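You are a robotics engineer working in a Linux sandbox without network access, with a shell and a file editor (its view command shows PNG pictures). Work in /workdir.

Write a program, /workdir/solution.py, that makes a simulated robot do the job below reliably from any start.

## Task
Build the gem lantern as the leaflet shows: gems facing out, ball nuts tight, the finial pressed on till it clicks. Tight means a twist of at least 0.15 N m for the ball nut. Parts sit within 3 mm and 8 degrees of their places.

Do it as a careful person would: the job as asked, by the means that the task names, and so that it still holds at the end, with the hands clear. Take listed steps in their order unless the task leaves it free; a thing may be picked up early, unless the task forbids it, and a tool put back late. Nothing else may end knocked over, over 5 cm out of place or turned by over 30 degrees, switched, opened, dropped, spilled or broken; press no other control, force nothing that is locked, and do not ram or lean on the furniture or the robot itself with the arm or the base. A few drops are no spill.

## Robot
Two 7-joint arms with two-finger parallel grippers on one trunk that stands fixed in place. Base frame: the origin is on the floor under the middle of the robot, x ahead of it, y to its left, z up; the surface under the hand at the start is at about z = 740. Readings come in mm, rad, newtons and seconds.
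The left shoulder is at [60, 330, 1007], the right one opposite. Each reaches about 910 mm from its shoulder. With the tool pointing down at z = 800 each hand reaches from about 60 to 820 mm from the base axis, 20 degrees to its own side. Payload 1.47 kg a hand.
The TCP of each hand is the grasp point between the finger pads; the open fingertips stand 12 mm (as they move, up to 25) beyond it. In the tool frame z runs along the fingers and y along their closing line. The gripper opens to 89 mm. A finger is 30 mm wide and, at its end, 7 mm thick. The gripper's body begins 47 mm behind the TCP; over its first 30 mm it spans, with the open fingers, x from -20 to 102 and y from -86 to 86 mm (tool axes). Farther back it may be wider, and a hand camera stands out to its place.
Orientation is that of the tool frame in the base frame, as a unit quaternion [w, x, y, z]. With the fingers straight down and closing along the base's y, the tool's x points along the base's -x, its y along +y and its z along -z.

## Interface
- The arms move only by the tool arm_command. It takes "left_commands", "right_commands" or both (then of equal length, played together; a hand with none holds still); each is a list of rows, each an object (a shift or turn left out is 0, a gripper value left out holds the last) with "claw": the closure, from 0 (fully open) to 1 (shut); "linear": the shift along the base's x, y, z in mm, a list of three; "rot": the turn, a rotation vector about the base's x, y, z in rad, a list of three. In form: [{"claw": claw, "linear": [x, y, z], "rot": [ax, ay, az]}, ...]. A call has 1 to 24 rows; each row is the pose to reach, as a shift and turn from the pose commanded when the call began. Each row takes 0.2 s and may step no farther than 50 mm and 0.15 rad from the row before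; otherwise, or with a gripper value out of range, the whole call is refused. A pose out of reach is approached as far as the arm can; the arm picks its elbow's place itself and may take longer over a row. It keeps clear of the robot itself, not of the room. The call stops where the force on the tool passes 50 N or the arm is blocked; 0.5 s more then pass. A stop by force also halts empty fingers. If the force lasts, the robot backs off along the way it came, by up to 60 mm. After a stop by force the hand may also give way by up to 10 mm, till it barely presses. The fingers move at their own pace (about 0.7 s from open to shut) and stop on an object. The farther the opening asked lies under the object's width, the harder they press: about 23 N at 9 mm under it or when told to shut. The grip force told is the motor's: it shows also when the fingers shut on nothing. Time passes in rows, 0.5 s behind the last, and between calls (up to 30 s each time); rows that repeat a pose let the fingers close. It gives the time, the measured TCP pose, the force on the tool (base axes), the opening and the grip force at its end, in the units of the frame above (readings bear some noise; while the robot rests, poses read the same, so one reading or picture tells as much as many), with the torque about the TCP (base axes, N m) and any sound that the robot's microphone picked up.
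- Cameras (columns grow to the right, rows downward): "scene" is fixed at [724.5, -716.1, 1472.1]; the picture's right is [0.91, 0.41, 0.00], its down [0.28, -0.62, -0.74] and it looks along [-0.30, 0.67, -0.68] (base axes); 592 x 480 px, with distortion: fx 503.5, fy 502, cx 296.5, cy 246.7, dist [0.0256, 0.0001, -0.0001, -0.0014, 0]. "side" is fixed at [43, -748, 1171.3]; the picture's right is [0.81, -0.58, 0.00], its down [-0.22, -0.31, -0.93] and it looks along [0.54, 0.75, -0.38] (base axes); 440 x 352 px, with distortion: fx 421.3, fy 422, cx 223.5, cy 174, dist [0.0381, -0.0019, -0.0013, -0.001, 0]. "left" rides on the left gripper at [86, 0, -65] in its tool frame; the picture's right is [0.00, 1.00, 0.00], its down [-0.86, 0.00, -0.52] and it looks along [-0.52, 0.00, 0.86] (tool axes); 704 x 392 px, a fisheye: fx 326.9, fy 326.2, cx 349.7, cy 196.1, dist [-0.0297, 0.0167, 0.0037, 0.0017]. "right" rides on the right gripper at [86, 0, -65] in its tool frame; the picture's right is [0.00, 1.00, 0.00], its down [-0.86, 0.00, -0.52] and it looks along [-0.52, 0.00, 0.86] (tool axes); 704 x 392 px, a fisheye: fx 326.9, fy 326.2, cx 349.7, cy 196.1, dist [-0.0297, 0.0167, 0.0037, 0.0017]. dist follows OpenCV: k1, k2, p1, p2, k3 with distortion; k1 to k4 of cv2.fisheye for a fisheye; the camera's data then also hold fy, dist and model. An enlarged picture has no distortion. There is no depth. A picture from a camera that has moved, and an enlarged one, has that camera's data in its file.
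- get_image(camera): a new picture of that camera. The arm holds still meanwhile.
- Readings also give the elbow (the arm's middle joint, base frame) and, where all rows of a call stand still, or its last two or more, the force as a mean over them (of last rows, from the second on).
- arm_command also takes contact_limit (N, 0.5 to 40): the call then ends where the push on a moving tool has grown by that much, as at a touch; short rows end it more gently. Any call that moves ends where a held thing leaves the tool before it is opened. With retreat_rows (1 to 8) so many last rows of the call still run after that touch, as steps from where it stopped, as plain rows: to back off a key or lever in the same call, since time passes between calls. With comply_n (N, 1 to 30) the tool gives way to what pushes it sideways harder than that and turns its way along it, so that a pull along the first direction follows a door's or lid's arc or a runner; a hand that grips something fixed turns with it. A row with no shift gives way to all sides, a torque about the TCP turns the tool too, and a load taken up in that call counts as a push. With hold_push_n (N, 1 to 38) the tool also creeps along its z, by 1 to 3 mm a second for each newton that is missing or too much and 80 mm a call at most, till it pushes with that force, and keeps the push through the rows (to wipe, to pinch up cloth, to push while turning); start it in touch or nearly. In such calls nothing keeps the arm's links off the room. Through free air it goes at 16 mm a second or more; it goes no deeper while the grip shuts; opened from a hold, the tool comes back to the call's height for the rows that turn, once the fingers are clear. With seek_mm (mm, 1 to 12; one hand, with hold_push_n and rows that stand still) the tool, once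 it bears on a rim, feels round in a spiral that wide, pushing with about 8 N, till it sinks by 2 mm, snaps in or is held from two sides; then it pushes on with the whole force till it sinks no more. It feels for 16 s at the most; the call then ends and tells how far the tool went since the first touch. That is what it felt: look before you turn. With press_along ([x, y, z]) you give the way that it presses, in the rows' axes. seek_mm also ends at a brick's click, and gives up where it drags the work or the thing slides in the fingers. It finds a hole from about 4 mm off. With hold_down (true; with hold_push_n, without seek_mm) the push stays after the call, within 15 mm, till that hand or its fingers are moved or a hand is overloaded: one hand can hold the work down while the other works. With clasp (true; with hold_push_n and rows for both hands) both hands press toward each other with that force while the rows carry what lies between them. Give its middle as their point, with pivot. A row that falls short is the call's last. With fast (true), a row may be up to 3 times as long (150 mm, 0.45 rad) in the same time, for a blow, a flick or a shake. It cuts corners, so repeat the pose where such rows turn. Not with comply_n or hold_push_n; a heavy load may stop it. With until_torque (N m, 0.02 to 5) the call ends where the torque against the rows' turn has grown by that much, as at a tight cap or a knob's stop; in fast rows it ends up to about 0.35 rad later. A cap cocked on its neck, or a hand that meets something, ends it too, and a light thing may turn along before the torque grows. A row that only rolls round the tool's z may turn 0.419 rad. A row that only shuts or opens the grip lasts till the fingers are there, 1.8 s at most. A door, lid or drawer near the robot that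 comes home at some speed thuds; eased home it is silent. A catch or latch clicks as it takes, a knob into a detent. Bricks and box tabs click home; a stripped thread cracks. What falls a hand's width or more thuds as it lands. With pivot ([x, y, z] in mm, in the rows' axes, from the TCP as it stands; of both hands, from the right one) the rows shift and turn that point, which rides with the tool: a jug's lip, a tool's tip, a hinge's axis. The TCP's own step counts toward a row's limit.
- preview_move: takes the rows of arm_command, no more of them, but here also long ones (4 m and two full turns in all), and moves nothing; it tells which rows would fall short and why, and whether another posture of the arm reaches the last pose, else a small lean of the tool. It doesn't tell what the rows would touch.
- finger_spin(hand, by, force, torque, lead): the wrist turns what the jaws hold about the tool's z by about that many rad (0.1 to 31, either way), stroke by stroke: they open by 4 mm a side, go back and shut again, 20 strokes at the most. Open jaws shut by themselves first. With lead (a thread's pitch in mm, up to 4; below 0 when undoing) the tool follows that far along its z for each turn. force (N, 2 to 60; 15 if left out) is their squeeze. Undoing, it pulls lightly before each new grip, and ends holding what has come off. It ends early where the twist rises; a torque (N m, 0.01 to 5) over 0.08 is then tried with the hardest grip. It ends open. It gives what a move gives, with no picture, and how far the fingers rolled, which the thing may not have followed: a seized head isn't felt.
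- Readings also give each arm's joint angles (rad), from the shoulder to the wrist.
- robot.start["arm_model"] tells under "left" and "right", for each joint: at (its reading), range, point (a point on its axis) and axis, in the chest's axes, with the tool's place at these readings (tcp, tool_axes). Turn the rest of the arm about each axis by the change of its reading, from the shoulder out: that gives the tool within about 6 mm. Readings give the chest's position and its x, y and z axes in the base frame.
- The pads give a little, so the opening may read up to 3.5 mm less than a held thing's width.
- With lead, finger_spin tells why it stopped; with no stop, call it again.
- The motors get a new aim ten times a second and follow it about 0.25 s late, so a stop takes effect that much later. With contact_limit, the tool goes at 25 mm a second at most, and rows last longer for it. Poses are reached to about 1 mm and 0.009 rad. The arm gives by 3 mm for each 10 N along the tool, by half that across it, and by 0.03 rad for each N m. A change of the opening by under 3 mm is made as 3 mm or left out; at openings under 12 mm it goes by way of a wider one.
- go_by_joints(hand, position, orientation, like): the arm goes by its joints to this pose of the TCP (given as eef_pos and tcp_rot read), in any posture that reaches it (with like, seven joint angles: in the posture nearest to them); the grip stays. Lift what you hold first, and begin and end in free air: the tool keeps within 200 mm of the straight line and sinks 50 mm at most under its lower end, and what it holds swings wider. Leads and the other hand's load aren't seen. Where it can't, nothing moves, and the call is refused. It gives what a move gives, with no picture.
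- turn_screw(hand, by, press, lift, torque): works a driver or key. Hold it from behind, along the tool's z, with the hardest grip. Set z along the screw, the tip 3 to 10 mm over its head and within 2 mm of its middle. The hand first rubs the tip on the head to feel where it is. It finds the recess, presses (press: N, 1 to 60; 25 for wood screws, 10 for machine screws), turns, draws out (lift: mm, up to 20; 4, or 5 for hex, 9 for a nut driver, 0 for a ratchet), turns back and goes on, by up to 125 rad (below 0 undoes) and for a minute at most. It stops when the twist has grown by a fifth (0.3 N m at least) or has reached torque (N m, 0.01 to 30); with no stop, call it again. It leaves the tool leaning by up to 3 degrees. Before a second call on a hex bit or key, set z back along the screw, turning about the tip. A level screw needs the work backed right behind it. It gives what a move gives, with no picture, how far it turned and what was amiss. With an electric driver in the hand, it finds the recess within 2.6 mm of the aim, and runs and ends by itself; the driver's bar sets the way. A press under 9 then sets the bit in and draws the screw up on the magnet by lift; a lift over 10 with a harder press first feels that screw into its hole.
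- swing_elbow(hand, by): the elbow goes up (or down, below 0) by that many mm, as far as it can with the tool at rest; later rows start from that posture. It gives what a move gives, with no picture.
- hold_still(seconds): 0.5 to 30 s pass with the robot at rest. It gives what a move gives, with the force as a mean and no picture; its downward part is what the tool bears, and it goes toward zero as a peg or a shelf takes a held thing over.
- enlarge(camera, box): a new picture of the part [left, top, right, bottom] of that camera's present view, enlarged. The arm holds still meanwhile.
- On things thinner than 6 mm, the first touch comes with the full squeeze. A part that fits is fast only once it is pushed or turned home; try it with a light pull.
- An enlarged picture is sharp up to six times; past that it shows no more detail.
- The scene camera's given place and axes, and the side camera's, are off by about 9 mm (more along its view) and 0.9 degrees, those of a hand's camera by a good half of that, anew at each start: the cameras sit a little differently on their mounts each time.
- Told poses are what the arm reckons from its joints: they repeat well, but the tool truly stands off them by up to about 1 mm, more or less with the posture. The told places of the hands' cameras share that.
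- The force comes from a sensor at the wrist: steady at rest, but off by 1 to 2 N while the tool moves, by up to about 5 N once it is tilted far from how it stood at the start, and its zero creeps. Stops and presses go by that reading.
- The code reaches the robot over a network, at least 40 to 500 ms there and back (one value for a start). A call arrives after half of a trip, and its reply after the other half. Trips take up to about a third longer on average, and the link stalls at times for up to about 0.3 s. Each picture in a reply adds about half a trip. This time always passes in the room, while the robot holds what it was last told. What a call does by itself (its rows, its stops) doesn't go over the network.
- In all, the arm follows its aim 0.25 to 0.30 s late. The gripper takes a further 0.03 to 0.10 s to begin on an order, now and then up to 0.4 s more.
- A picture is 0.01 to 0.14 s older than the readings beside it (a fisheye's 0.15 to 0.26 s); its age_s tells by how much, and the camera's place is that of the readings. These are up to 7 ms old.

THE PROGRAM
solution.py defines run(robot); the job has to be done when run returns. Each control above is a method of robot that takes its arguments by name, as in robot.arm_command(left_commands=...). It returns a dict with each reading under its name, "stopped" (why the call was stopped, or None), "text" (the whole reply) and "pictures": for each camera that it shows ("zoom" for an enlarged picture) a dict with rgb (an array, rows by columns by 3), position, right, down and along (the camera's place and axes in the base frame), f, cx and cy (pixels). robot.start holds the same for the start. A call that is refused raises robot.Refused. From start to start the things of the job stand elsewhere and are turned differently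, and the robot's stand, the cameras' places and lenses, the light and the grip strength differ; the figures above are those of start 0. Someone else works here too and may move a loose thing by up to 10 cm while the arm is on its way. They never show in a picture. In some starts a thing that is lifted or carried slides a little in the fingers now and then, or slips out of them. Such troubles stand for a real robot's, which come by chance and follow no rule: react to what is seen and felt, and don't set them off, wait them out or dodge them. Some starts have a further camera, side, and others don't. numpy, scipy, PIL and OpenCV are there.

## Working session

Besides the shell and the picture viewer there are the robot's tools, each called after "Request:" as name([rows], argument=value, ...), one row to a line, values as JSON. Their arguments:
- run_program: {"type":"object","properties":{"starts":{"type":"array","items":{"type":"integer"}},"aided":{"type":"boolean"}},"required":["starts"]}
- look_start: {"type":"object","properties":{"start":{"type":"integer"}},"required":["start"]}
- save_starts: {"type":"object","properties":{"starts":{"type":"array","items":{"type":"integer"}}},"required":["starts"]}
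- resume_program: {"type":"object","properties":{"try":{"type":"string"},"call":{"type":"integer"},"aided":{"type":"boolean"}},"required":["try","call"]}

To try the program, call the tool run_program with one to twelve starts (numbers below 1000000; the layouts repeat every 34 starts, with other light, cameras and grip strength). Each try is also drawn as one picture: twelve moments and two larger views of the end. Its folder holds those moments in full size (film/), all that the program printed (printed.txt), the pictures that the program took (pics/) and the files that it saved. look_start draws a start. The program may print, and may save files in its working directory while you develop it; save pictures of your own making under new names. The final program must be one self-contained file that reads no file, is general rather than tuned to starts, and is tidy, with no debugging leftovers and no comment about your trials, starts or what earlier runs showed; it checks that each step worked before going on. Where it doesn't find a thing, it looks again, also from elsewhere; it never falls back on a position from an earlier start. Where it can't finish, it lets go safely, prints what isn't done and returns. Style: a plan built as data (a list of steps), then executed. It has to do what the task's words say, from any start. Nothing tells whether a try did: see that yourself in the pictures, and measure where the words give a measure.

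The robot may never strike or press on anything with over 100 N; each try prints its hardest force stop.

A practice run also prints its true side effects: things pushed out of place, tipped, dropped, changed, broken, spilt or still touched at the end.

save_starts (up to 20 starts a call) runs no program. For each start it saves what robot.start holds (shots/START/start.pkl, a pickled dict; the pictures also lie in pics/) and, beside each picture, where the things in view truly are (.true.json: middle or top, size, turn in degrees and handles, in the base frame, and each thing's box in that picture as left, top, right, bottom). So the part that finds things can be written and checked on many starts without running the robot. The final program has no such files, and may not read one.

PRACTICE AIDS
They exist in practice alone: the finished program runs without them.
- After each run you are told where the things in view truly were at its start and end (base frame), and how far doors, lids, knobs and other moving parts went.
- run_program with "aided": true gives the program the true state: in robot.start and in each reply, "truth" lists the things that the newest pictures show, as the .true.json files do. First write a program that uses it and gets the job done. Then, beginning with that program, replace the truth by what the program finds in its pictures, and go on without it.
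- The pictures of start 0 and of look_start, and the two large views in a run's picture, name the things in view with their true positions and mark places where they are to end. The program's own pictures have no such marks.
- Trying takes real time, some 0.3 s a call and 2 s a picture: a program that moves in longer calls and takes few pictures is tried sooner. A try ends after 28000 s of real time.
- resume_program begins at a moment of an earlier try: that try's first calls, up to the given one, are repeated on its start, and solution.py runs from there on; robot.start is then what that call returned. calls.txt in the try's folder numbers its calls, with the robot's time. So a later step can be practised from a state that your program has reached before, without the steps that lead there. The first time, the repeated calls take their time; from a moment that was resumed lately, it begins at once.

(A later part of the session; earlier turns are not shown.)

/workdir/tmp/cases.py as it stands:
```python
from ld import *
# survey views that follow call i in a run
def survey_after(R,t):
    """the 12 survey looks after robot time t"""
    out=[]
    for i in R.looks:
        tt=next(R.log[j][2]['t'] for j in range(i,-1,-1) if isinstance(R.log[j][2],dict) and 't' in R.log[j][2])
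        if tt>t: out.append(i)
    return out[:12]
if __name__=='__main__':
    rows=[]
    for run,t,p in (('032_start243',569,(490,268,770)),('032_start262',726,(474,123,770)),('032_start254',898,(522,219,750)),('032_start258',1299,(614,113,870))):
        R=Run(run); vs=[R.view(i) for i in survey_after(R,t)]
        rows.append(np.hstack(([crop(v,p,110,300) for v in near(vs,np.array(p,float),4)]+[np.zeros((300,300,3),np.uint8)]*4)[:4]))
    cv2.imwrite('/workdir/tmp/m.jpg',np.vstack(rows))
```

```bash
cd /workdir && cat src/e_grasp.py src/g_plan.py src/y_note.py
```

```text
# ---------------------------------------------------------------- choosing grasps

PITCHES = (0, 15, 30, 45, 55, -15, -35, -45)
CROWDING = {0: np.inf, 2: 3.0, 6: 0.7, 14: 0.0}
WRIST = np.vstack([circle(radius, z) for radius in (80, 120) for z in (-225, -290)])


@dataclass
class Grasp:
    hand: Hand
    thing: Thing
    in_hand: np.ndarray
    width: float
    other_end: bool = False         # a part with like ends is to stand on what was its head
    cost: float = 0.0
    taken_at: np.ndarray = None

    @property
    def tool(self):
        return self.thing.frame @ (OTHER_END[self.thing.kind] if self.other_end else np.eye(4)) @ inverse(self.in_hand)

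    @property
    def opening(self):
        return min(self.width + 16, FULL_OPENING)

    def rise(self, tool):
        """How far the open hand has to rise from this frame to be well clear of the thing."""
        tips = apply(tool, jaws(round(self.opening)).corners)[:, 2].min()
        return apply(tool @ self.in_hand, self.thing.kind.shape.corners)[:, 2].max() + 25 - tips

    @property
    def above(self):
        return self.hand.raised(self.tool, self.rise(self.tool))


def strain(hand, tool, rise):
    """How ill the arm can take a pose and rise from it; infinite if it cannot."""
    reach = min(hand.reach_left(tool) - 3, hand.reach_left(shift(z=rise) @ tool))
    if reach < 7 or lean(tool) < 120:
        return np.inf
    twist = abs(hand.winding(tool) - 180)
    cost = 5 * np.exp(-reach / 20) + 2 * (twist / 148) ** 4 + (180 - lean(tool)) / 15
    return cost + sum(8 for balk in hand.balks if gap(tool, balk) < 200) if twist < 148 else np.inf


def crowding(room, tool, openings):
    """How near the hand comes to things. The wrist may stand out to any side, which matters once the tool leans."""
    cost = CROWDING[room.around(apply(tool, np.vstack([gripper(round(w)).skin for w in openings])))]
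    return cost + 6 * (lean(tool) < 160 and not room.around(apply(tool, WRIST)))


def holds(kind, frame):
    """The ways to hold a part as it stands or lies: its frame in the tool's, and the grip."""
    upright, lowest = lean(frame) < 10, apply(frame, kind.shape.corners)[:, 2].min()
    for grip in GRIPS[kind]:
        point = apply(frame, [0, grip.off_middle, grip.height])
        room_below = grip.height - grip.floor if upright else np.clip(point[2] - lowest - 1.2, 0.8, 12)
        for way, pitch, off_centre in itertools.product(grip.ways, PITCHES, (12.5,) if upright else (12.5, 6)):
            closing = frame[:3, :3] @ unit(way)
            if abs(closing[2]) < (0.35 if grip.width > 70 else 0.12):
                level = turn(z=heading(closing) - 90) @ turn(x=np.degrees(np.arcsin(closing[2])))
                sine, cosine = np.sin(np.radians(pitch)), np.cos(np.radians(pitch))
                depth = (room_below - abs(sine) * (15.25 - abs(off_centre * sine))) / cosine
                tool = shift(*point) @ level @ turn(y=pitch) @ DOWN @ shift(off_centre * sine, 0, depth - fingertip(grip.width))
                x, _, z = apply(inverse(tool) @ frame, kind.shape.corners).T
                if (depth > 1.5 or kind is PANE) and not np.any((z < -44) & (np.abs(x) < 30)):
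                    yield inverse(tool) @ frame, grip


def grasps(hands, thing, room):
    """The grasps that the arms can take, best first."""
    found, kind = [], thing.kind
    ends = [thing.frame] + ([thing.frame @ OTHER_END[kind]] if kind in OTHER_END and lean(thing.frame) > 60 else [])
    for other_end, frame in enumerate(ends):
        for (in_hand, grip), hand in itertools.product(holds(kind, frame), hands):
            grasp = Grasp(hand, thing, in_hand, grip.width, bool(other_end))
            grasp.cost = strain(hand, grasp.tool, grasp.rise(grasp.tool))
            if grasp.cost < np.inf:
                grasp.cost += crowding(room, grasp.tool, (grip.width, grasp.opening))
            if grasp.cost < np.inf:
                found.append(grasp)
    return sorted(found, key=lambda grasp: grasp.cost)


def best_setting(grasp, seat, scene, room):
    """The cost of the best way to set a part in a seat with this grasp, and its turn there."""
    hand, best, winding = grasp.hand, (np.inf, 0), grasp.hand.winding(grasp.tool)
    for spin in seat.spins:
        tool = scene.place(seat) @ turn(z=spin) @ inverse(grasp.in_hand)
        cost = strain(hand, tool, max(seat.hover, grasp.rise(tool) - 8)) if lean(tool) >= 120 else np.inf
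        if cost < best[0]:
            cost += abs(hand.winding(tool) - winding) / 400
            cost += 0.6 * (1 - hand.side * tool[1, 0] + 0.3 * hand.side * tool[1, 2]) if seat.host else 0
        if cost < best[0]:
            best = min(best, (cost + crowding(room, tool, (grasp.width, grasp.width + 10)), spin))
    return best


def best_transfer(options, seat, scene, room):
    """Of these grasps, the one that takes its thing straight to a seat best, after its cost."""
    best = (np.inf, None)
    for grasp in options:
        if grasp.cost < best[0]:
            cost = grasp.cost + best_setting(grasp, seat, scene, room)[0]
            if cost < best[0]:
                best = (cost, grasp)
    return best


def stopovers(thing, scene):
    """Seats on the bare table, in each way that a thing can rest there; a pane stands in the rack's free slots."""
    kind = thing.kind
    yield from scene.free_slots(thing)
    rests = kind.rests[-1:] if kind is FINIAL else [r for r in kind.rests[:2] if not (thing.upright and lean(r))]
    radius = norm(kind.shape.corners[:, :2]).max() if thing.upright else kind.shape.radius
    for spot, rest in itertools.product(itertools.islice(scene.free_spots(radius + 5), 4), rests):
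        for yaw in (0, 90, 180, 270) if lean(rest) else (0,):
            yield Seat(kind, shift(*spot, TABLE + (6 if lean(rest) else 2)) @ turn(z=yaw) @ rest, host=None)


def best_stopover(options, scene, room, onward, limit=np.inf):
    """The best of these grasps to take their thing to a stopover, and the stopover, after the cost.

    onward gives the cost of going on with the thing as it stands there. Together they stay under limit.
    """
    best = (limit, None, None)
    for stopover in stopovers(options[0].thing, scene) if options else ():
        cost, grasp = best_transfer(options, stopover, scene, room)
        if cost < best[0]:
            cost += onward(Thing(stopover.kind, scene.place(stopover), hue=grasp.thing.hue))
        if cost < best[0]:
            best = (cost, grasp, stopover)
    return best


def best_drag(hands, thing, scene):
    """The hand, the tool's first frame and the step to slide a thing toward the open table, with the fingers near shut."""
    room, clearance = Room(scene.cover(thing)), scene.clearance(thing)
    skin, half = apply(thing.frame, thing.kind.shape.skin), np.ptp(thing.corners[:, 2]) / 2

    def worth(step):
        way = skin + np.arange(1, 0, -15 / norm(step))[:, None, None] * step
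        caught = (way[..., 2] + 6 < room.maps[0][cells(way)]).mean(1)
        there = thing.middle + step
        return min(clearance[cells(there)], 90) - 0.25 * norm(there[:2] - MIDDLE) - 0.1 * norm(step) - 900 * caught.max()

    for step in sorted(np.vstack([circle(length, 0) for length in (50, 90, 140)]), key=worth, reverse=True)[:30]:
        along, options = step / norm(step), []
        if thing.kind is PANE:
            spots = [thing.middle, *apply(thing.frame, [[x, 0, z] for x in (-24, 24) for z in (16, 47, 79)])]
        else:
            spots = [thing.middle - 14 * along + aside * unit(heading(step) + 90) for aside in (0, -7, 7)]
        for spot, hand, yaw, pitch in itertools.product(spots, hands, range(0, 360, 20), PITCHES):
            tool = tool_frame(spot, yaw, pitch) @ shift(15 * np.sign(pitch), 0, -fingertip(8))
            cost = (norm(spot - thing.middle) - (spot - thing.middle) @ along) / 15
            for frame in (shift(*part * step) @ tool for part in (0, 1, 0.67, 0.33)):
                cost += strain(hand, frame, half + 25) / 4 if cost < np.inf else 0
                cost += crowding(room, frame, [8]) / 4 if cost < np.inf else 0
            options.append((cost, hand, tool))
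        cost, hand, tool = min(options, key=lambda entry: entry[0])
        note("drag", thing.kind.name, thing.middle, step, worth(step), cost, hand.name, 180 - lean(tool), tool[:3, 3])
        if cost < np.inf:
            return hand, tool, step
    raise Trouble(f"the {thing.kind.name} lies out of reach")


def next_transfer(hands, seat, scene):
    """The grasp to go on with to fill a seat, and the stopover if the part cannot go there directly.

    A fallen part is first stood up again, in two turns if need be, also if it is only in the way.
    """
    def ready(thing):
        return thing.hue == seat.hue and (thing.upright or thing.kind is FINIAL)

    def onward(thing, room):
        if ready(thing):
            return 2 + best_transfer(grasps(hands, thing, room), seat, scene, room)[0]
        return 30 + min((grasp.cost for grasp in grasps(hands, thing, room) if lean(grasp.tool) < 150), default=np.inf)

    held, choices = [hand.grasp for hand in hands if hand.grasp], []
    things = [thing for thing in scene.loose(seat.kind) if thing.hue == seat.hue or not thing.upright]
    astray = [thing for thing in things if norm((thing.frame - scene.place(seat))[:3, 3]) < 20]
    for thing in [held[0].thing] if held else astray or things:
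        room = Room(scene.cover(thing))
        choices.append((held or grasps(hands, thing, room), room, ready(thing)))
    best = min(((*best_transfer(options, seat, scene, room), None) for options, room, direct in choices if direct),
               key=lambda entry: entry[0], default=(np.inf, None, None))
    if best[0] > (13 if seat.kind is FINIAL else 8):
        for options, room, _ in choices:
            found = best_stopover(options, scene, room, functools.partial(onward, room=room), best[0])
            best = found if found[1] else best
    note("plan", seat.kind.name, best[0], best[1] and (best[1].hand.name, best[1].width, round(180 - lean(best[1].tool))),
         best[2] and (scene.place(best[2])[:2, 3].round(), round(lean(best[2].frame))))
    return best[1:]


# ---------------------------------------------------------------- the plan

SEATS = [Seat(HOLDER, shift(z=18), 5, 30, (BASE,)),
         Seat(CANDLE, shift(z=22.5), 27.5, 53, (HOLDER,)),
         *(Seat(POST, shift(x, y, 14), 114.3, 139, (BASE,), slack=2.3) for x, y in RODS),
         *(Seat(PANE, turn(z=side) @ shift(0, 44, 18), 96, 133, (POST,), hue, slack=12)
           for side, hue in ((0, "pink"), (90, "teal"), (270, "teal"), (180, "pink"))),
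         Seat(TOP, shift(z=114), 14.3, 39, (BASE, POST)),
         *(Seat(NUT, shift(x, y, 119), 9.3, 34, (BASE, TOP), slack=7.8) for x, y in RODS),
         Seat(DOME, shift(z=127), 6, 36, (TOP, NUT), slack=1.8),
         Seat(FINIAL, shift(z=162), 9, 34, (DOME,), slack=4)]

FASTENINGS = {NUT: ("tighten", Builder.tighten), FINIAL: ("press home", Builder.press)}

PLAN = [("find the things", Builder.find_things, ()),
        ("bring the base within reach", Builder.fetch_base, ()),
        ("make room around the base", Builder.make_room, ()),
        *((f"{verb} a {seat.kind.name}", action, (seat,)) for seat in SEATS
          for verb, action in [("fit", Builder.fit_part), FASTENINGS.get(seat.kind, (None, None))] if action),
        ("take the hands away", Builder.withdraw, ())]
TRIES = len(BEARINGS)


def carry_out(builder, action, arguments):
    """Does one step, trying again after a trouble; gives the last trouble if it stays undone."""
    for builder.attempt in range(TRIES):
        try:
            if builder.attempt:
                builder.recover()
            return action(builder, *arguments)
        except Trouble as trouble:
            note("TROUBLE", builder.hands[0].readings["t"], trouble)
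            last = trouble
    return last


def run(robot):
    builder = Builder(robot)
    for k, (name, action, arguments) in enumerate(PLAN):
        trouble = carry_out(builder, action, arguments)
        if trouble:
            print(f"Could not {name}: {trouble}.")
            print("Not done:", "; ".join(step[0] for step in PLAN[k:-1]) or name)
            carry_out(builder, Builder.withdraw, ())
            return
    print("The lantern is built.")


NOTE = []
def note(*a):
    np.set_printoptions(precision=2, suppress=True, linewidth=200)
    NOTE.append(' '.join(str(round(float(v),2)) if isinstance(v,(float,np.floating)) else str(v) for v in a).replace('np.float64','').replace('np.float32',''))
_DBG=[0]
def debug(sights,x):
    ims={}
    for s in sights:
        im=ims.setdefault(id(s.view),s.view.rgb[...,::-1].copy())
        for p in s.sample(x)[1]: cv2.circle(im,(int(round(p[0]*16)),int(round(p[1]*16))),12,(0,0,255),-1,cv2.LINE_AA,4)
    _DBG[0]+=1; NOTE[-1]+=' d%03d'%_DBG[0]
    cv2.imwrite('d%03d.jpg'%_DBG[0],np.hstack([cv2.resize(m,(704*m.shape[1]//m.shape[0],704)) for m in ims.values()]))
```

```bash
cd /workdir && sed -n 1,290p src/f_build.py
```

```text
# ---------------------------------------------------------------- building

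HIGH = 1046.0
LOOKOUTS = np.array([(380, 400), (540, 420), (700, 380), (680, 120), (530, 110), (370, 110)])
LOOKOUT_SHIFTS = ((0, 0), (-45, -70), (-20, 60))
BEARINGS = (100, 65, 135, 85, 115)
WIDE = np.array([[x, y, 100] for x in (-80, 80) for y in (-64, 40)])
PECKS = [np.zeros(3), *circle(0.9, 0, sides=6), *circle(1.8, 0, sides=10)]
BUILT = Shape([block([-62, 62], [-62, 62], [0, 146])])


def swept(frames, points):
    frames = np.array(frames)
    return np.einsum("fij,pj->fpi", frames[:, :3, :3], points) + frames[:, None, :3, 3]


class Builder:
    def __init__(self, robot):
        readings = dict(robot.start)
        self.hands = [Hand(robot, name, readings) for name in ("left", "right")]
        self.scene = Scene([hand.shoulder for hand in self.hands])
        self.shifts = itertools.cycle(LOOKOUT_SHIFTS)
        self.parallax = np.zeros(3)
        self.latest, self.attempt = None, 0

    @property
    def clicked(self):
        return any(sound in hand.heard for hand in self.hands for sound in ("snap", "click"))

    def other(self, hand):
        return self.hands[hand is self.hands[0]]

    # -------- getting about

    def route(self, hand, goal):
        """Goals that lead over the things to a goal, no higher than they have to."""
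        points, load = gripper(round(hand.opening)).skin[::3], hand.grasp and hand.grasp.thing
        if load:
            part = apply(hand.grasp.in_hand, load.kind.shape.skin)
            points = np.vstack([points, part, part + [0, 0, 10]])
        room, start = Room(self.scene.cover(load)), hand.pose

        def raised(frame, level):
            return hand.raised(frame, level - frame[2, 3])

        def drawn_in(frame, by):
            return shift(*-by * unit(heading(frame[:3, 3] - hand.shoulder))) @ frame

        for margin, inward, level in itertools.product((14, 6), (0, 70, 140), np.arange(goal[2, 3], 1150, 20)):
            goals = [raised(start, level), raised(goal, level)]
            if inward:
                goals[1:1] = [raised(drawn_in(start, inward), level), raised(drawn_in(goal, inward), level)]
            frames = hand.path(goals, 25, since=1)
            if room.around(swept(frames, points)) >= margin and min(map(hand.reach_left, frames)) > 3:
                return [*goals, goal]
        raise Trouble(f"no free way for the {hand.name} hand")

    def travel(self, hand, goal):
        """Takes the working hand to a goal; the idle one gives way if it has to."""
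        if hand.wound and hand.miss(goal) > 200:
            self.park(hand)
        goals, idle = self.route(hand, goal), self.other(hand)
        frames, corners = hand.path(goals), gripper(round(FULL_OPENING)).corners
        apart = cKDTree(apply(idle.pose, corners)).query(swept(frames, corners))[0].min()
        if apart < 90 or min((frame[1, 3] - idle.pose[1, 3]) * hand.side for frame in frames) < 60:
            self.park(idle)
        hand.move(*goals)

    def park(self, hand):
        """Takes a hand aside; what it holds stays well over the table."""
        goal = tool_frame([450 if hand.grasp else 330, 520 * hand.side, HIGH], 180)
        if norm(goal[:3, 3] - hand.pose[:3, 3]) > 10:
            hand.move(*self.route(hand, goal))
        if hand.wound:
            hand.unwind()

    def watch(self, hand, seat):
        """Puts the idle hand where its camera sees a seat from the side, and a pane there not edge on."""
        if hand.wound:
            self.park(hand)
        room, place, options = Room(self.scene.cover()), self.scene.place(seat), []
        host = self.scene.host(seat).frame
        busy = cKDTree(apply(self.other(hand).pose, gripper(round(FULL_OPENING)).skin))
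        for bearing, distance, skew in itertools.product(hand.side * np.arange(60, 141, 10), (350, 390), (0, -20, 20)):
            eye = host[:3, 3] + distance * unit(bearing) + [0, 0, 330]
            tool = tool_frame(eye, bearing + 180 + skew, -28) @ shift(*-CAMERA[:3, 3])
            slant = abs(wrap(bearing - heading(host[:3, 0]), 90))
            cost = strain(hand, tool, 0) + crowding(room, tool, [FULL_OPENING]) + distance / 100 + abs(skew) / 15
            cost += 20 * (busy.query(apply(tool, gripper(round(FULL_OPENING)).corners))[0].min() < 70)
            if seat.kind is PANE:
                cost += max(0, 28 - abs(wrap(heading(eye - place[:3, 3]) - heading(place[:3, 0]), 180))) / 3
            cost += abs(abs(bearing) - BEARINGS[self.attempt]) / 25 + abs(slant - 27) / 15
            options.append((cost, len(options), tool))
        tool = min(options)[2]
        if norm(tool[:3, 3] - hand.pose[:3, 3]) > 30 or norm(tool[:3, 0] - hand.pose[:3, 0]) > 0.1:
            hand.move(*self.route(hand, tool))
        if hand.opening < 80:
            hand.open_to(FULL_OPENING)

    # -------- looking

    def survey(self):
        """Looks for the lost things from above, each time from other places."""
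        views, lookouts = [], LOOKOUTS + next(self.shifts)
        for hand in self.hands:
            self.park(hand)
        for hand in [hand for hand in self.hands if not hand.grasp]:
            own = []
            hand.open_to(FULL_OPENING)
            for x, y in lookouts:
                hand.move(tool_frame([x, y * hand.side, HIGH], 180, 15))
                hand.settle()
                if hand.calibrated or hand.calibrate():
                    own.append(hand.look(apply(hand.pose @ CAMERA, WIDE)))
            self.park(hand)
            if not own:
                raise Trouble(f"the {hand.name} camera does not show its fingers clearly")
            hand.learn_table(own)
            views += own
        self.scene.update(views)

    def locate(self, hand, thing, span, views=()):
        """Measures a thing from close by, also in earlier views; it counts as lost if it is not there."""
        hand.settle()
        views = [*views, hand.look(thing.corners)]
        frame, share = self.scene.measure(thing, views, span, level=1.5 * (span < 5))
        note("see", thing.kind.name, hand.name, frame[:3, 3], (frame - thing.frame)[:3, 3], lean(frame), share)
        debug([Sighting(view, thing.kind.shape, lambda x: frame, self.scene.cover(thing)) for view in views[-1:]], None)
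        if share < 0.45:
            self.scene.lose(thing)
            raise Trouble(f"the {thing.kind.name} is no longer where it was")
        self.scene.put(thing, frame)

    def look_from_side(self, grasp):
        """A view of a thing from beside the way to it; of a standing pane from where its gems should be."""
        hand, thing, room = grasp.hand, grasp.thing, Room(self.scene.cover())
        ways = [thing.frame[:3, 1]] if thing.kind is PANE and thing.upright else [grasp.tool[:3, 1], -grasp.tool[:3, 1]]
        for rise, aside, way in itertools.product((25, 70, 120), (85, 65, 45), ways):
            goal = hand.raised(shift(*aside * unit(heading(way))) @ grasp.above, rise)
            if hand.reach_left(goal) > 6 and crowding(room, goal, [hand.opening]) < 1:
                self.travel(hand, goal)
                hand.settle()
                return hand.look(thing.corners)
        raise Trouble(f"the {thing.kind.name} cannot be seen from the side")

    def examine(self, thing):
        """Sees from close by how a thing rests."""
        room = Room(self.scene.cover(thing))
        options = (grasp for rise in (0, 15, 50, 110)
                   for grasp in grasps(self.hands, Thing(thing.kind, shift(z=rise) @ thing.frame), room))
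        grasp = next(options, None)
        if not grasp:
            return self.drag(thing)
        hand, grasp.in_hand, grasp.thing = grasp.hand, inverse(grasp.tool) @ thing.frame, thing
        grasp.other_end = False
        hand.open_to(FULL_OPENING)
        side = self.look_from_side(grasp)
        self.travel(hand, grasp.above)
        hand.settle()
        views = [side, hand.look(thing.corners)]
        self.scene.lose(thing)
        self.scene.recognise(thing, views)
        note("examined", thing.middle, lean(thing.frame))
        debug([Sighting(view, thing.kind.shape, lambda x: thing.frame, self.scene.cover(thing)) for view in views], None)
        if thing.lost:
            raise Trouble(f"the {thing.kind.name} is no longer where it was")

    def align(self, hand, seat, spin, close):
        """Measures the held part against the seat's host with both cameras; gives the tool's seated frame."""
        grasp, host, witness = hand.grasp, self.scene.host(seat), self.other(hand)
        part, target = grasp.thing, self.scene.place(seat) @ turn(z=spin)
        mouth = apply(target, [0, 0, seat.depth])
        kinds = seat.mates if close else (*seat.mates, BASE, TOP, *[NUT] * (seat.kind is not NUT))
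        guides = [thing for thing in [host, *self.scene.riders(host)] if thing.kind in kinds and thing is not part]
        points = np.vstack([apply(hand.pose @ grasp.in_hand, part.kind.shape.corners), *(t.corners for t in [host, *guides])])
        if close:
            across = apply(target, part.kind.shape.corners)[:, :2] - mouth[:2]
            points = mouth + np.array([[*(xy + 14 * xy / norm(xy)), z] for xy in across for z in (-22, 32)])
        hand.settle()
        own, side = hand.look(points), witness.look(points)
        side.cover.append((gripper(round(hand.opening)), own.tool))
        pivot, pads = shift(*mouth), shift(z=fingertip(hand.opening) - 12)

        def amiss(x):
            return shift(*x[0:3]) @ pivot @ turn(*x[3:6]) @ inverse(pivot)

        def in_hand(x):
            return pads @ nudge(x[6:12]) @ inverse(pads) @ grasp.in_hand

        def sightings(thing, place):
            cover = self.scene.cover(thing, part) + [(part.kind.shape, own.tool @ grasp.in_hand)] * (thing is not part)
            return [Sighting(view, thing.kind.shape, place, cover, camera, thing.kind.shade, 600 if close else 300)
                    for view, camera in ((own, None), (side, lambda x: shift(*x[12:15]) @ side.frame))]

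        held = sightings(part, lambda x: own.tool @ in_hand(x))
        fixed = [sightings(t, lambda x, t=t: amiss(x) @ t.frame) for t in guides]
        by_own, by_side = [pair[0] for pair in fixed], [pair[1] for pair in fixed]
        x, tilt = np.zeros(15), 0.1 if seat.kind is NUT else 3
        twist = 2 if seat.kind.period in (30, 90) or seat.host is PANE_RACK else 0
        if close:
            x[12:15] = self.parallax
            spread = [1, 1, 1, 0, 0, 0.1, 0.5, 0.2, 0.5, 0.1, 0.1 * tilt, 0.1 * twist, 1, 1, 1]
        else:
            across = 12 + int(abs(side.frame[1, 0]) > abs(side.frame[0, 0]))
            starts = (x, search(by_own, x, (0, 5, 0.8), (1, 5, 0.8)))
            x, _ = max((fit(by_own, start, [3, 3, 0, 0, 0, 2] + [0] * 9) for start in starts), key=lambda entry: entry[1])
            x = search(by_side, x, (across, 8, 0.8), (14, 8, 0.8))
            x, _ = fit(by_side, x, [0] * 12 + [3, 3, 3])
            x = search(held, x, (6, 10, 0.8), (8, 14, 0.8), (10, 4 * tilt, 1.5))
            spread = [3, 3, 3, 0.2, 0.2, 2, 3, 0.5, 3, 0.3, tilt, twist, 3, 3, 3]
        x, _ = fit(held + by_own + by_side, x, spread)
        shares = [fit(group, x, [1e-3] * 15, (0.4,))[1] for group in (held, held[1:], by_own, by_side)]
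        note(" close" if close else " align", x, np.array(shares))
        debug(held + by_own + by_side, x)
        if not close and shares[3] < 0.35:
            self.scene.lose(host)
            raise Trouble(f"the {host.kind.name} is no longer where it was")
        if shares[0] < (0.55 if close else 0.42):
            raise Trouble(f"the {part.kind.name} is not seen where the fingers should hold it")
        grasp.in_hand, self.parallax = in_hand(x), x[12:15]
        if not close:
            self.scene.put(host, shift(*x[:2]) @ pivot @ turn(z=x[5]) @ inverse(pivot) @ host.frame)
        return amiss(x) @ target @ inverse(own.tool @ grasp.in_hand) @ hand.pose

    # -------- handling

    def reach_for(self, grasp):
        """Brings the open fingers round a thing, by eye."""
        hand, thing = grasp.hand, grasp.thing
        hand.open_to(grasp.opening)
        views = [self.look_from_side(grasp)] if thing.kind is PANE or not thing.upright else []
        self.travel(hand, grasp.above)
        self.locate(hand, thing, 10, views)
        if thing.kind is PANE and thing.upright and self.scene.turn_gems(thing, views[0]):
            raise Trouble("the pane's gems are on its other side")
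        hand.move(shift(z=-15) @ grasp.above)
        if hand.feel(shift(z=3) @ grasp.tool, 5, 4):
            hand.move(grasp.above)
            thing.vague = not thing.on
            raise Trouble(f"the fingers met something on their way to the {thing.kind.name}")
        self.locate(hand, thing, 3, views)
        if thing.kind is PANE and not thing.upright:
            hand.move(shift(z=3) @ grasp.tool)
            hand.feel(shift(z=-3) @ grasp.tool, 2, 0.7)
        else:
            hand.move(grasp.tool)

    def take(self, grasp):
        hand, thing = grasp.hand, grasp.thing
        self.reach_for(grasp)
        unloaded = hand.force
        hand.open_to(grasp.width - 10)
        note(" grip", hand.opening, hand.force, hand.readings[hand.name + "_grasp_force"], 180 - lean(hand.pose))
        if not -4 < hand.opening - grasp.width < 2.5:
            hand.open_to(grasp.opening)
            thing.vague = not thing.on
            raise Trouble(f"the fingers did not close on the {thing.kind.name}")
        thing.frame, grasp.other_end, grasp.taken_at = grasp.tool @ grasp.in_hand, False, hand.pose
        hand.grasp = self.latest = grasp
        if thing.on and thing.on.kind in RACKED:
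            self.draw_out(hand, unloaded)

    def draw_out(self, hand, unloaded):
        """Lifts a part off its rack, set straight so that it does not jam, and feels that the rack stays behind."""
        grasp, part = hand.grasp, hand.grasp.thing
        straight = shift(*part.frame[:3, 3]) @ turn(z=heading(part.frame[:3, 0])) @ inverse(grasp.in_hand)
        hand.move(shift(z=1) @ straight, hand.raised(straight, 30), step=12)
        hand.settle()
        note(" weight", (unloaded - hand.force)[2])
        if (unloaded - hand.force)[2] > 1.4:
            hand.feel(straight, 4, 2)
            self.let_go(hand)
            self.scene.lose(part)
            raise Trouble(f"the {part.kind.name} is jammed in its rack")

    def drag(self, thing):
        """Slides a thing toward the open table, with the fingertips on it or just behind it."""
        hand, tool, step = best_drag(self.hands, thing, self.scene)
        half = np.ptp(thing.corners[:, 2]) / 2
        hand.open_to(8)
        self.travel(hand, shift(z=half + 25) @ tool)
        hand.feel(shift(z=-half - 6) @ tool, 3, 2)
        bearing_down = {"hold_push_n": 6, "press_along": [0, 0, -1]} if thing.kind is PANE else {}
        hand.feel(shift(*step) @ hand.pose, 15, 3, **bearing_down)
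        hand.move(hand.raised(hand.pose, 40))
        self.scene.carry(thing, shift(*(hand.pose - tool)[:2, 3] / 2) @ thing.frame, None)
        self.scene.lose(thing)
        self.survey()
```

```bash
cd /workdir && sed -n 290,544p src/f_build.py; cat tmp/ex.py
```

```text
        self.survey()

    def let_go(self, hand):
        """Opens the hand and lifts it off the part."""
        grasp, hand.grasp = hand.grasp, None
        hand.open_to(hand.opening + 12)
        hand.move(hand.raised(hand.pose, grasp.rise(hand.pose)))

    def set_down(self, hand, seat):
        """Puts the held part on the table."""
        grasp = hand.grasp
        _, spin = best_setting(grasp, seat, self.scene, Room(self.scene.cover(grasp.thing)))
        frame = shift(z=TABLE - apply(seat.frame, seat.kind.shape.corners)[:, 2].min()) @ seat.frame @ turn(z=spin)
        seated = frame @ inverse(grasp.in_hand)
        self.travel(hand, shift(z=seat.hover) @ seated)
        if not hand.feel(shift(z=-6) @ seated, 3, 1.5) or hand.pose[2, 3] > seated[2, 3] + 15:
            raise Trouble(f"the {seat.kind.name} did not come to rest on the table")
        note(" set", seat.kind.name, (hand.pose - seated)[:3, 3])
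        self.scene.carry(grasp.thing, frame, None)
        self.let_go(hand)
        grasp.thing.vague = True

    def fetch(self, seat):
        """Gives the hand that holds the part for a seat, in a grasp that takes it there."""
        for _ in range(12):
            grasp, stopover = next_transfer(self.hands, seat, self.scene)
            unracked = [thing for thing in self.scene.loose(seat.kind) if not thing.on]
            if not grasp and (not unracked or any(hand.grasp for hand in self.hands)):
                break
            thing = grasp.thing if grasp else min(unracked, key=lambda thing: thing.upright)
            if thing.vague:
                self.examine(thing)
            elif not grasp:
                self.drag(thing)
            else:
                if not grasp.hand.grasp:
                    self.take(grasp)
                if not stopover:
                    return grasp.hand
                (self.insert if stopover.host else self.set_down)(grasp.hand, stopover)
        raise Trouble(f"no {seat.kind.name} can be taken to its place")

    def approach(self, hand, seat, spin):
        """Brings the held part just over its seat, by eye; gives the tool's seated frame."""
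        grasp, hover, corners = hand.grasp, shift(z=seat.hover), seat.kind.shape.corners
        place = self.scene.place(seat) @ turn(z=spin)
        self.travel(hand, hover @ place @ inverse(grasp.in_hand))
        self.scene.carry(grasp.thing, place, self.scene.host(seat))
        self.watch(self.other(hand), seat)
        for _ in range(3):
            seated = self.align(hand, seat, spin, close=False)
            miss = apply(hover @ seated @ grasp.in_hand, corners) - apply(hand.pose @ grasp.in_hand, corners)
            hand.move(hover @ seated)
            if norm(miss).max() < 4:
                break
        if hand.feel(shift(z=seat.depth + 8) @ seated, 4, 4):
            raise Trouble(f"the {seat.kind.name} met something above its place")
        return self.align(hand, seat, spin, close=True)

    def lead_in(self, hand, seat, seated):
        """Sets one corner of a pane in its groove and slides it home there, so the other finds room."""
        in_hand = hand.grasp.in_hand
        for x, z, tilt in ((-1.5, 6, 4), (-1.5, -0.8, 4), (1.3, -0.8, 4), (1.0, -5, 0), (0, -9, 0)):
            met = hand.feel(seated @ in_hand @ shift(x, 0, seat.depth + z) @ turn(y=tilt) @ inverse(in_hand), 4, 1)
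            if met:
                note("  lead met", x, z, hand.force)
            if met and x < 1.2:
                return

    def lower(self, hand, seat, seated):
        """Feels the part down into its seat, trying beside the spot wherever it bears on a rim."""
        levels = {seat.depth + 4: 2, seat.depth + 1.5: 1, max(seat.depth - 4, 0): 0.7, 7: 4, -4: 0.7}
        for k, aside in enumerate(PECKS):
            line, height = shift(*aside) @ seated, hand.pose[2, 3] - seated[2, 3]
            if k:
                hand.move(shift(z=2.5) @ hand.pose, shift(z=height + 2) @ line)
            for level, step in sorted(levels.items(), reverse=True):
                if level < height and hand.feel(shift(z=level) @ line, 5, step):
                    hand.move(shift(z=-1.5) @ hand.pose)
                    break
            note("  down", seat.kind.name, aside[:2], (hand.pose - seated)[:3, 3], hand.force)
            if hand.pose[2, 3] < seated[2, 3] + seat.slack:
                return
            if hand.pose[2, 3] > seated[2, 3] + seat.depth + 4:
                break
        raise Trouble(f"the {seat.kind.name} did not go in")

    def insert(self, hand, seat):
        """Puts the held part in a seat on a host."""
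        part = hand.grasp.thing
        _, spin = best_setting(hand.grasp, seat, self.scene, Room(self.scene.cover(part)))
        seated = self.approach(hand, seat, spin)
        if seat.kind is PANE:
            self.lead_in(hand, seat, seated)
        self.lower(hand, seat, seated)
        if seat.kind in (NUT, FINIAL):
            part.frame = shift(z=hand.pose[2, 3] - seated[2, 3]) @ part.frame
        self.let_go(hand)

    # -------- steps

    def find_things(self):
        for hand in self.hands:
            hand.move(shift(z=max(0, HIGH - hand.pose[2, 3])) @ hand.pose)
        for _ in LOOKOUT_SHIFTS:
            self.survey()
            if not self.scene.missing():
                return self.scene.discount_others()
        raise Trouble("not found: " + ", ".join(self.scene.missing()))

    def fetch_base(self):
        """Draws the base in a little, if the arm at the racks does not reach over all of it."""
        base, racks = self.scene.base, self.scene.loose(PANE_RACK)
        hand = min(self.hands, key=lambda hand: norm(hand.shoulder - racks[0].middle))
        stations = np.vstack([square(44, 180), circle(44, 229, sides=4)])

        def reach(step):
            return min(hand.reach_left(tool_frame(point + step, 0)) for point in apply(base.frame, stations))

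        if reach(0) > 25:
            return
        room, options = Room(self.scene.cover(base)), []
        plinth = apply(base.frame, Shape(BASE.shape.solids[:1]).skin) + [0, 0, 4]
        for length, way in itertools.product(range(6, 160, 8), range(0, 360, 10)):
            step = length * unit(way)
            margins = [room.around(plinth + part * step) for part in np.arange(1, 0, -20 / length)]
            if min(margins) >= 6:
                worth = 3 * min(reach(step), 40) + 2 * margins[0] - length
                options.append((reach(step) < 10, -worth, length, way))
        *_, length, way = min(options)
        note("base", reach(0), length, way, reach(length * unit(way)))
        seat = Seat(BASE, shift(*length * unit(way)) @ base.frame, host=None)
        _, grasp = best_transfer(grasps(self.hands, base, room), seat, self.scene, room)
        if not grasp:
            raise Trouble("the base is out of reach")
        self.take(grasp)
        hand, there = grasp.hand, shift(*length * unit(way)) @ grasp.tool
        hand.move(shift(z=6) @ grasp.tool, shift(z=6) @ there, shift(z=-1) @ there, step=6)
        self.scene.carry(base, there @ grasp.in_hand, None)
        self.let_go(hand)
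        self.locate(hand, base, 10)

    def make_room(self):
        """Moves the things aside that the fingers could not get at beside the built lantern."""
        scene = self.scene
        for thing in [thing for kind in (NUT, DOME, FINIAL) for thing in scene.loose(kind)]:
            built = Room([*scene.cover(thing), (BUILT, scene.base.frame)])

            def hardship(trial):
                return min((grasp.cost for grasp in grasps(self.hands, trial, built)), default=np.inf)

            if norm(thing.middle - scene.base.middle) < 220 and hardship(thing) == np.inf:
                room = Room(scene.cover(thing))
                _, grasp, stopover = best_stopover(grasps(self.hands, thing, room), scene, room, hardship)
                note("room", thing.kind.name, thing.middle, stopover and stopover.frame[:2, 3])
                if grasp:
                    self.take(grasp)
                    self.set_down(grasp.hand, stopover)

    def fit_part(self, seat):
        """Sets a part in its seat, unless it has come to be there, and sees that it is."""
        if self.latest and self.latest.hand.grasp or not self.scene.occupant(seat):
            hand = self.fetch(seat)
            for each in self.hands:
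                each.heard = ""
            self.insert(hand, seat)
        else:
            self.travel(self.latest.hand, self.latest.above)
            self.locate(self.latest.hand, self.latest.thing, 8)
        part = self.latest.thing
        meant = shift(*(self.scene.place(seat) - part.frame)[:2, 3]) @ part.frame
        self.locate(self.latest.hand, part, 3)
        if norm(part.middle - apply(meant, part.kind.shape.middle)) > 4.5:
            part.on = None
            raise Trouble(f"the {part.kind.name} is not in its place")
        part.frame = meant

    def upright_grasp(self, seat):
        """The best grasp from straight above on the part in a seat; an empty seat is filled first."""
        if not self.scene.occupant(seat) or self.latest.hand.grasp:
            self.fit_part(seat)
        part = self.scene.occupant(seat)
        options = [g for g in grasps(self.hands, part, Room(self.scene.cover(part))) if lean(g.tool) > 175]
        if not options:
            raise Trouble(f"the {seat.kind.name} is out of reach")
        return min(options, key=lambda g: g.cost + 0.5 * (g.hand is not self.latest.hand)
                   + 0.3 * norm(g.tool[:3, 0] - g.hand.pose[:3, 0]))

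    def tighten(self, seat):
        """Runs a nut down its rod till the twist rises, and sees that it lies on the top."""
        grasp = self.upright_grasp(seat)
        hand, nut, tight = grasp.hand, grasp.thing, False
        for _ in range(6):
            self.reach_for(grasp)
            reply = hand.call("finger_spin", hand=hand.name, by=15, force=15, torque=0.21, lead=0.8)
            note("spin", reply["text"].split("chest axes")[1].split("\n", 1)[-1].replace("\n", " | "))
            hand.move(grasp.above)
            if tight := "rose to the torque" in reply["text"]:
                break
        self.locate(hand, nut, 4)
        place = self.scene.place(seat)
        note(" nut z", (nut.frame - place)[:3, 3])
        if not tight or nut.frame[2, 3] > place[2, 3] + 3:
            raise Trouble("the nut is not tight on the top")
        nut.frame = place

    def press(self, seat):
        """Takes the finial from above and pushes it down, a little harder each time, till it is heard to click."""
        grasp = self.upright_grasp(seat)
        hand = grasp.hand
        if not self.clicked:
            self.take(grasp)
            rest, start = hand.force, hand.pose
            for _ in range(14):
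                push = hand.force - rest
                note("press", push, (hand.pose - start)[:3, 3], hand.heard[:6], hand.opening)
                if self.clicked or push[2] > 34 or hand.pose[2, 3] < start[2, 3] - 9:
                    break
                hand.command([{"linear": [0.25 * push[0], 0.25 * push[1], -3]}] * 2)
            self.let_go(hand)
        else:
            self.travel(hand, grasp.above)
        self.locate(hand, grasp.thing, 3)
        if not self.clicked:
            raise Trouble("the finial does not click")

    def withdraw(self):
        """Parks the hands; what one still holds goes back to where it was taken."""
        for hand in self.hands:
            if hand.grasp and not hand.slipped:
                self.travel(hand, hand.raised(hand.grasp.taken_at, 50))
                hand.feel(hand.grasp.taken_at, 3, 2)
                self.let_go(hand)
            hand.grasp = None
        for hand in self.hands:
            self.park(hand)

    def recover(self):
        """Gets ready for another try after a trouble."""
        for hand in self.hands:
            if hand.slipped:
                thing, hand.grasp = hand.grasp.thing, None
                if norm(way := hand.pose[:2, 3] - thing.middle[:2]) > 60:
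                    self.scene.carry(thing, shift(*way) @ thing.frame, None)
                self.scene.lose(thing)
        if self.attempt == 2:
            held = [hand.grasp.thing for hand in self.hands if hand.grasp]
            for thing in self.scene.things:
                if thing.kind in GRIPS and not thing.on and thing not in (self.scene.base, *held):
                    self.scene.lose(thing)
        for hand in sorted(self.hands, key=lambda hand: hand.pose[2, 3], reverse=True):
            if self.attempt > 1 or not hand.grasp:
                self.park(hand)
        if self.scene.missing():
            self.survey()
from case import *
import re,time
def examined(run,kind):
    R=Run(run); lines=open(R.dir+'/notes.txt').read().split('\n'); step=0; used=set()
    for a,b in zip(lines,lines[1:]):
        if a.startswith('STEP'): step=int(a.split()[1])
        if a.startswith('rests '+kind.name):
            p=np.array([float(x) for x in re.search(r'\[(.*?)\]',b).group(1).split()]); c,st=R.step(step)
            for i,j in zip(R.looks,R.looks[1:]):
                if i<c or i in used or R.log[i][1]['camera']!=R.log[j][1]['camera']: continue
                pi,pj=[R.log[k][2]['pictures']['zoom'] for k in (i,j)]
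                if min(pi['f'],pj['f'])<700 or R.log[j-1][2][R.log[j][1]['camera']+'_gripper_width']<85: continue
                vs=[R.view(i),R.view(j)]
                if all(v.inside(v.project(p),100) for v in vs):
                    used|={i,j}; sc=scene(st)
                    th=min([t for t in sc.things if t.kind is kind and t.on is not sc.base],key=lambda t:np.linalg.norm(t.middle-p))
                    th.lost=True; th.frame=S.shift(p[0],p[1],p[2]-kind.shape.middle[2]); yield R,j,sc,th,vs,p,a; break
if __name__=='__main__':
    ims=[]
    for run in sys.argv[1:]:
        for R,j,sc,th,vs,p,old in examined(run,S.NUT):
            S.NOTE.clear(); t0=time.time(); sc.recognise(th,vs)
            v=[(int(a),float(b)) for a,b in re.findall(r'\((\d+), \(?([\d.]+)\)',S.NOTE[-1])]
            tr=[t for t in truth(R,j,'nut') or [] if np.linalg.norm(np.array(t[0])-p)<25]
            print(run,p.round(),{t:max(s for a,s in v if a==t) for t in sorted({a for a,s in v})},'->',round(S.lean(th.frame)),th.lost,tr,round(time.time()-t0,1),flush=True)
```

```bash
cd /workdir && grep -l '^rests nut' runs/*/notes.txt | sed 's#runs/##; s#/notes.txt##' | tr '\n' ' '; echo; cat tmp/case.py; cat tmp/ld.py; cat tmp/ed.py; df -h . | tail -1
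```

```text
029_start192 030_start185 030_start187 030_start189 030_start193 030_start198 031_start206 032_start240 034_start245 034_start249 034_start256 034_start264 034_start269 035_start309 035_start321 036_start341 036_start372 
from cases import *
def truth(R,i,name):
    for j in range(i,-1,-1):
        r=R.log[j][2]
        if isinstance(r,dict) and r.get('truth'):
            f=[(np.round(t['centre']).tolist(),round(t['yaw']),round(t.get('tilt',0))) for t in r['truth'] if name in t['name']]
            if f: return f
def setup(run,step,t,kind,where=None,which=None):
    """scene at the step's start; the part that is lost gets lost as in recover"""
    R=Run(run); c,st=R.step(step); sc=scene(st)
    for th,v in zip(sc.things,st['vague']): th.vague=v
    idx=survey_after(R,t); vs=[R.view(i) for i in idx]
    start=R.log[0][2]
    class Rob: pass
    Rob.start={**start,'pictures':{c:dict(p,rgb=np.zeros(p['rgb'],np.uint8)) for c,p in start['pictures'].items()}}
    b=S.Builder(Rob()); S._restore(b,st); sc=b.scene
    th=min([x for x in sc.things if x.kind is kind and x.on is not sc.base],key=lambda x:np.linalg.norm(x.middle[:2]-which))
    if where is not None and np.linalg.norm(np.array(where)-th.middle[:2])>60: sc.carry(th,S.shift(*(np.array(where)-th.middle[:2]))@th.frame,None)
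    sc.lose(th); S.NOTE.clear()
    return R,b,th,vs,idx
CASES={243:('032_start243',11,569.2,S.PANE,(516,252),(523,270)),
       262:('032_start262',10,726.6,S.PANE,(539,39),(534,183)),
       251:('032_start251',3,143.4,S.HOLDER,(574,-73),(581,-82)),
       267:('032_start267',3,196.7,S.HOLDER,(537,-40),(826,-180)),
       254:('032_start254',11,898,S.PANE,(514,142),(564,311)),
       247:('032_start247',18,1599.1,S.NUT,(499,38),(754,-45)),
       244:('033_start244',6,624.4,S.PANE,(667,282),(675,289)),
       241:('033_start241',8,1055.7,S.PANE,None,(657,243)),
       268:('033_start268',9,1522.4,S.PANE,(749,330),(751,332)),
       2411:('033_start241',8,1377,S.PANE,None,(657,243)),
       252:('033_start252',9,876.8,S.PANE,(589,337),(593,339)),
       258:('032_start258',13,1299.8,S.TOP,(627,128),(458,-14))}
if __name__=='__main__':
    R,b,th,vs,idx=setup(*CASES[int(sys.argv[1])])
    print(truth(R,idx[-1],th.kind.name))
    b.scene.update(vs)
    pass
    print(th.lost,th.middle,S.lean(th.frame))
    import time
    t0=time.time(); seat=[s for s in S.SEATS if s.kind is th.kind and s.hue==th.hue and not b.scene.occupant(s)][0]; S.NOTE.clear()
    for x in b.scene.loose(th.kind):
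        if x is not th and x.hue==th.hue: x.hue='pink'
    for h in b.hands: h.grasp=None
    if th.known:
        g=S.next_transfer(b.hands,seat,b.scene)
        try: S.best_drag(b.hands,th,b.scene)
        except S.Trouble as e: print(e)
    print('\n'.join(S.NOTE[:1]+S.NOTE[1:][-5:]),time.time()-t0)
import sys,pickle,glob,numpy as np
sys.path.insert(0,'/workdir')
import solution as S, dbg
def scene(st):
    sc=S.Scene([np.array([60,330,1007.]),np.array([60,-330,1007.])])
    for t,(n,f,on,lost,hue) in zip(sc.things,st['things']):
        assert t.kind.name==n; t.frame=f.copy(); t.on=None if on is None else sc.things[on]; t.lost=lost; t.hue=hue
    sc.bare=np.unpackbits(st['bare'])[:sc.bare.size].reshape(sc.bare.shape)
    return sc
def view(d):
    v=S.View(dict(rgb=d['rgb'],f=d['f'],cx=d['centre'][0]+.5,cy=d['centre'][1]+.5),d['frame'],d['table']); v.tool=d['tool']; v.cover=[(S.jaws(round(d['opening'])),v.tool)]; return v
def cap(run): return pickle.load(open(glob.glob(f'/workdir/runs/{run}')[0]+'/cap.pkl','rb'))
from scipy.spatial.transform import Rotation
import cv2
class Run:
    def __init__(s,run):
        s.dir=glob.glob(f'/workdir/runs/{run}')[0]; s.log=pickle.load(open(s.dir+'/rec.pkl','rb')); s.steps=pickle.load(open(s.dir+'/steps.pkl','rb'))
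        files=sorted(glob.glob(s.dir+'/pics/*zoom.png'),key=lambda f:int(f.split('/')[-1].split('_')[0]))
        s.looks=[i for i,(n,k,r) in enumerate(s.log) if n=='enlarge' and not isinstance(r,str)]
        s.file=dict(zip(s.looks,files[-len(s.looks):]))
    def step(s,k): return [(c,st) for c,st,i in s.steps if i==k][0]
    def view(s,i):
        name=s.log[i][1]['camera']; p=s.log[i][2]['pictures']['zoom']; mount,table,_=s.steps[-1][1]['hands'][name=='right']
        told=S.shift(*p['position']); told[:3,:3]=Rotation.from_matrix(np.column_stack([p[k] for k in ('right','down','along')])).as_matrix()
        op=next(s.log[j][2][name+'_gripper_width'] for j in range(i,-1,-1) if isinstance(s.log[j][2],dict) and name+'_gripper_width' in s.log[j][2])
        v=S.View(dict(p,rgb=cv2.imread(s.file[i])[...,::-1]),told@mount,table); v.tool=told@S.inverse(S.CAMERA); v.cover=[(S.jaws(round(op)),v.tool)]; v.name=name
        return v
def drop(path):
    d=pickle.load(open(glob.glob('/workdir/runs/'+path)[0],'rb')); sc=scene(d['state']); vs=[]
    for png,f,c,frame,table,tool in d['views']:
        v=S.View(dict(rgb=cv2.imdecode(png,1),f=f,cx=c[0]+.5,cy=c[1]+.5),frame,table); v.tool=tool; v.cover=[(S.jaws(89),tool)]; vs.append(v)
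    return sc,vs,sc.things[d['extra']['thing']],d['extra']
def crop(v,p,r=90,size=380):
    c=v.project(np.array([p],float))[0]; k=v.f*r/np.linalg.norm(v.frame[:3,3]-p)
    M=np.array([[size/2/k,0,size/2-c[0]*size/2/k],[0,size/2/k,size/2-c[1]*size/2/k]])
    return cv2.warpAffine(v.rgb[...,::-1],M,(size,size),flags=cv2.INTER_CUBIC)
def near(vs,p,n=4):
    return sorted([v for v in vs if v.inside(v.project(np.array([p],float)),20)[0]],key=lambda v:np.linalg.norm(v.frame[:3,3]-p))[:n]

def sub(path,*pairs):
    path='/workdir/src/'+path; s=open(path).read()
    for a,b in pairs:
        assert s.count(a)==1,(path,a,s.count(a))
        s=s.replace(a,b)
    open(path,'w').write(s)
def fn(path,start,end,new):
    """replace from start marker up to (not including) end marker"""
    path='/workdir/src/'+path; s=open(path).read()
    assert s.count(start)==1,(start,s.count(start))
    i=s.index(start); j=s.index(end,i+len(start)) if end else len(s)
    open(path,'w').write(s[:i]+new+s[j:])
/dev/vda        252G   16G   67G  19% /
```

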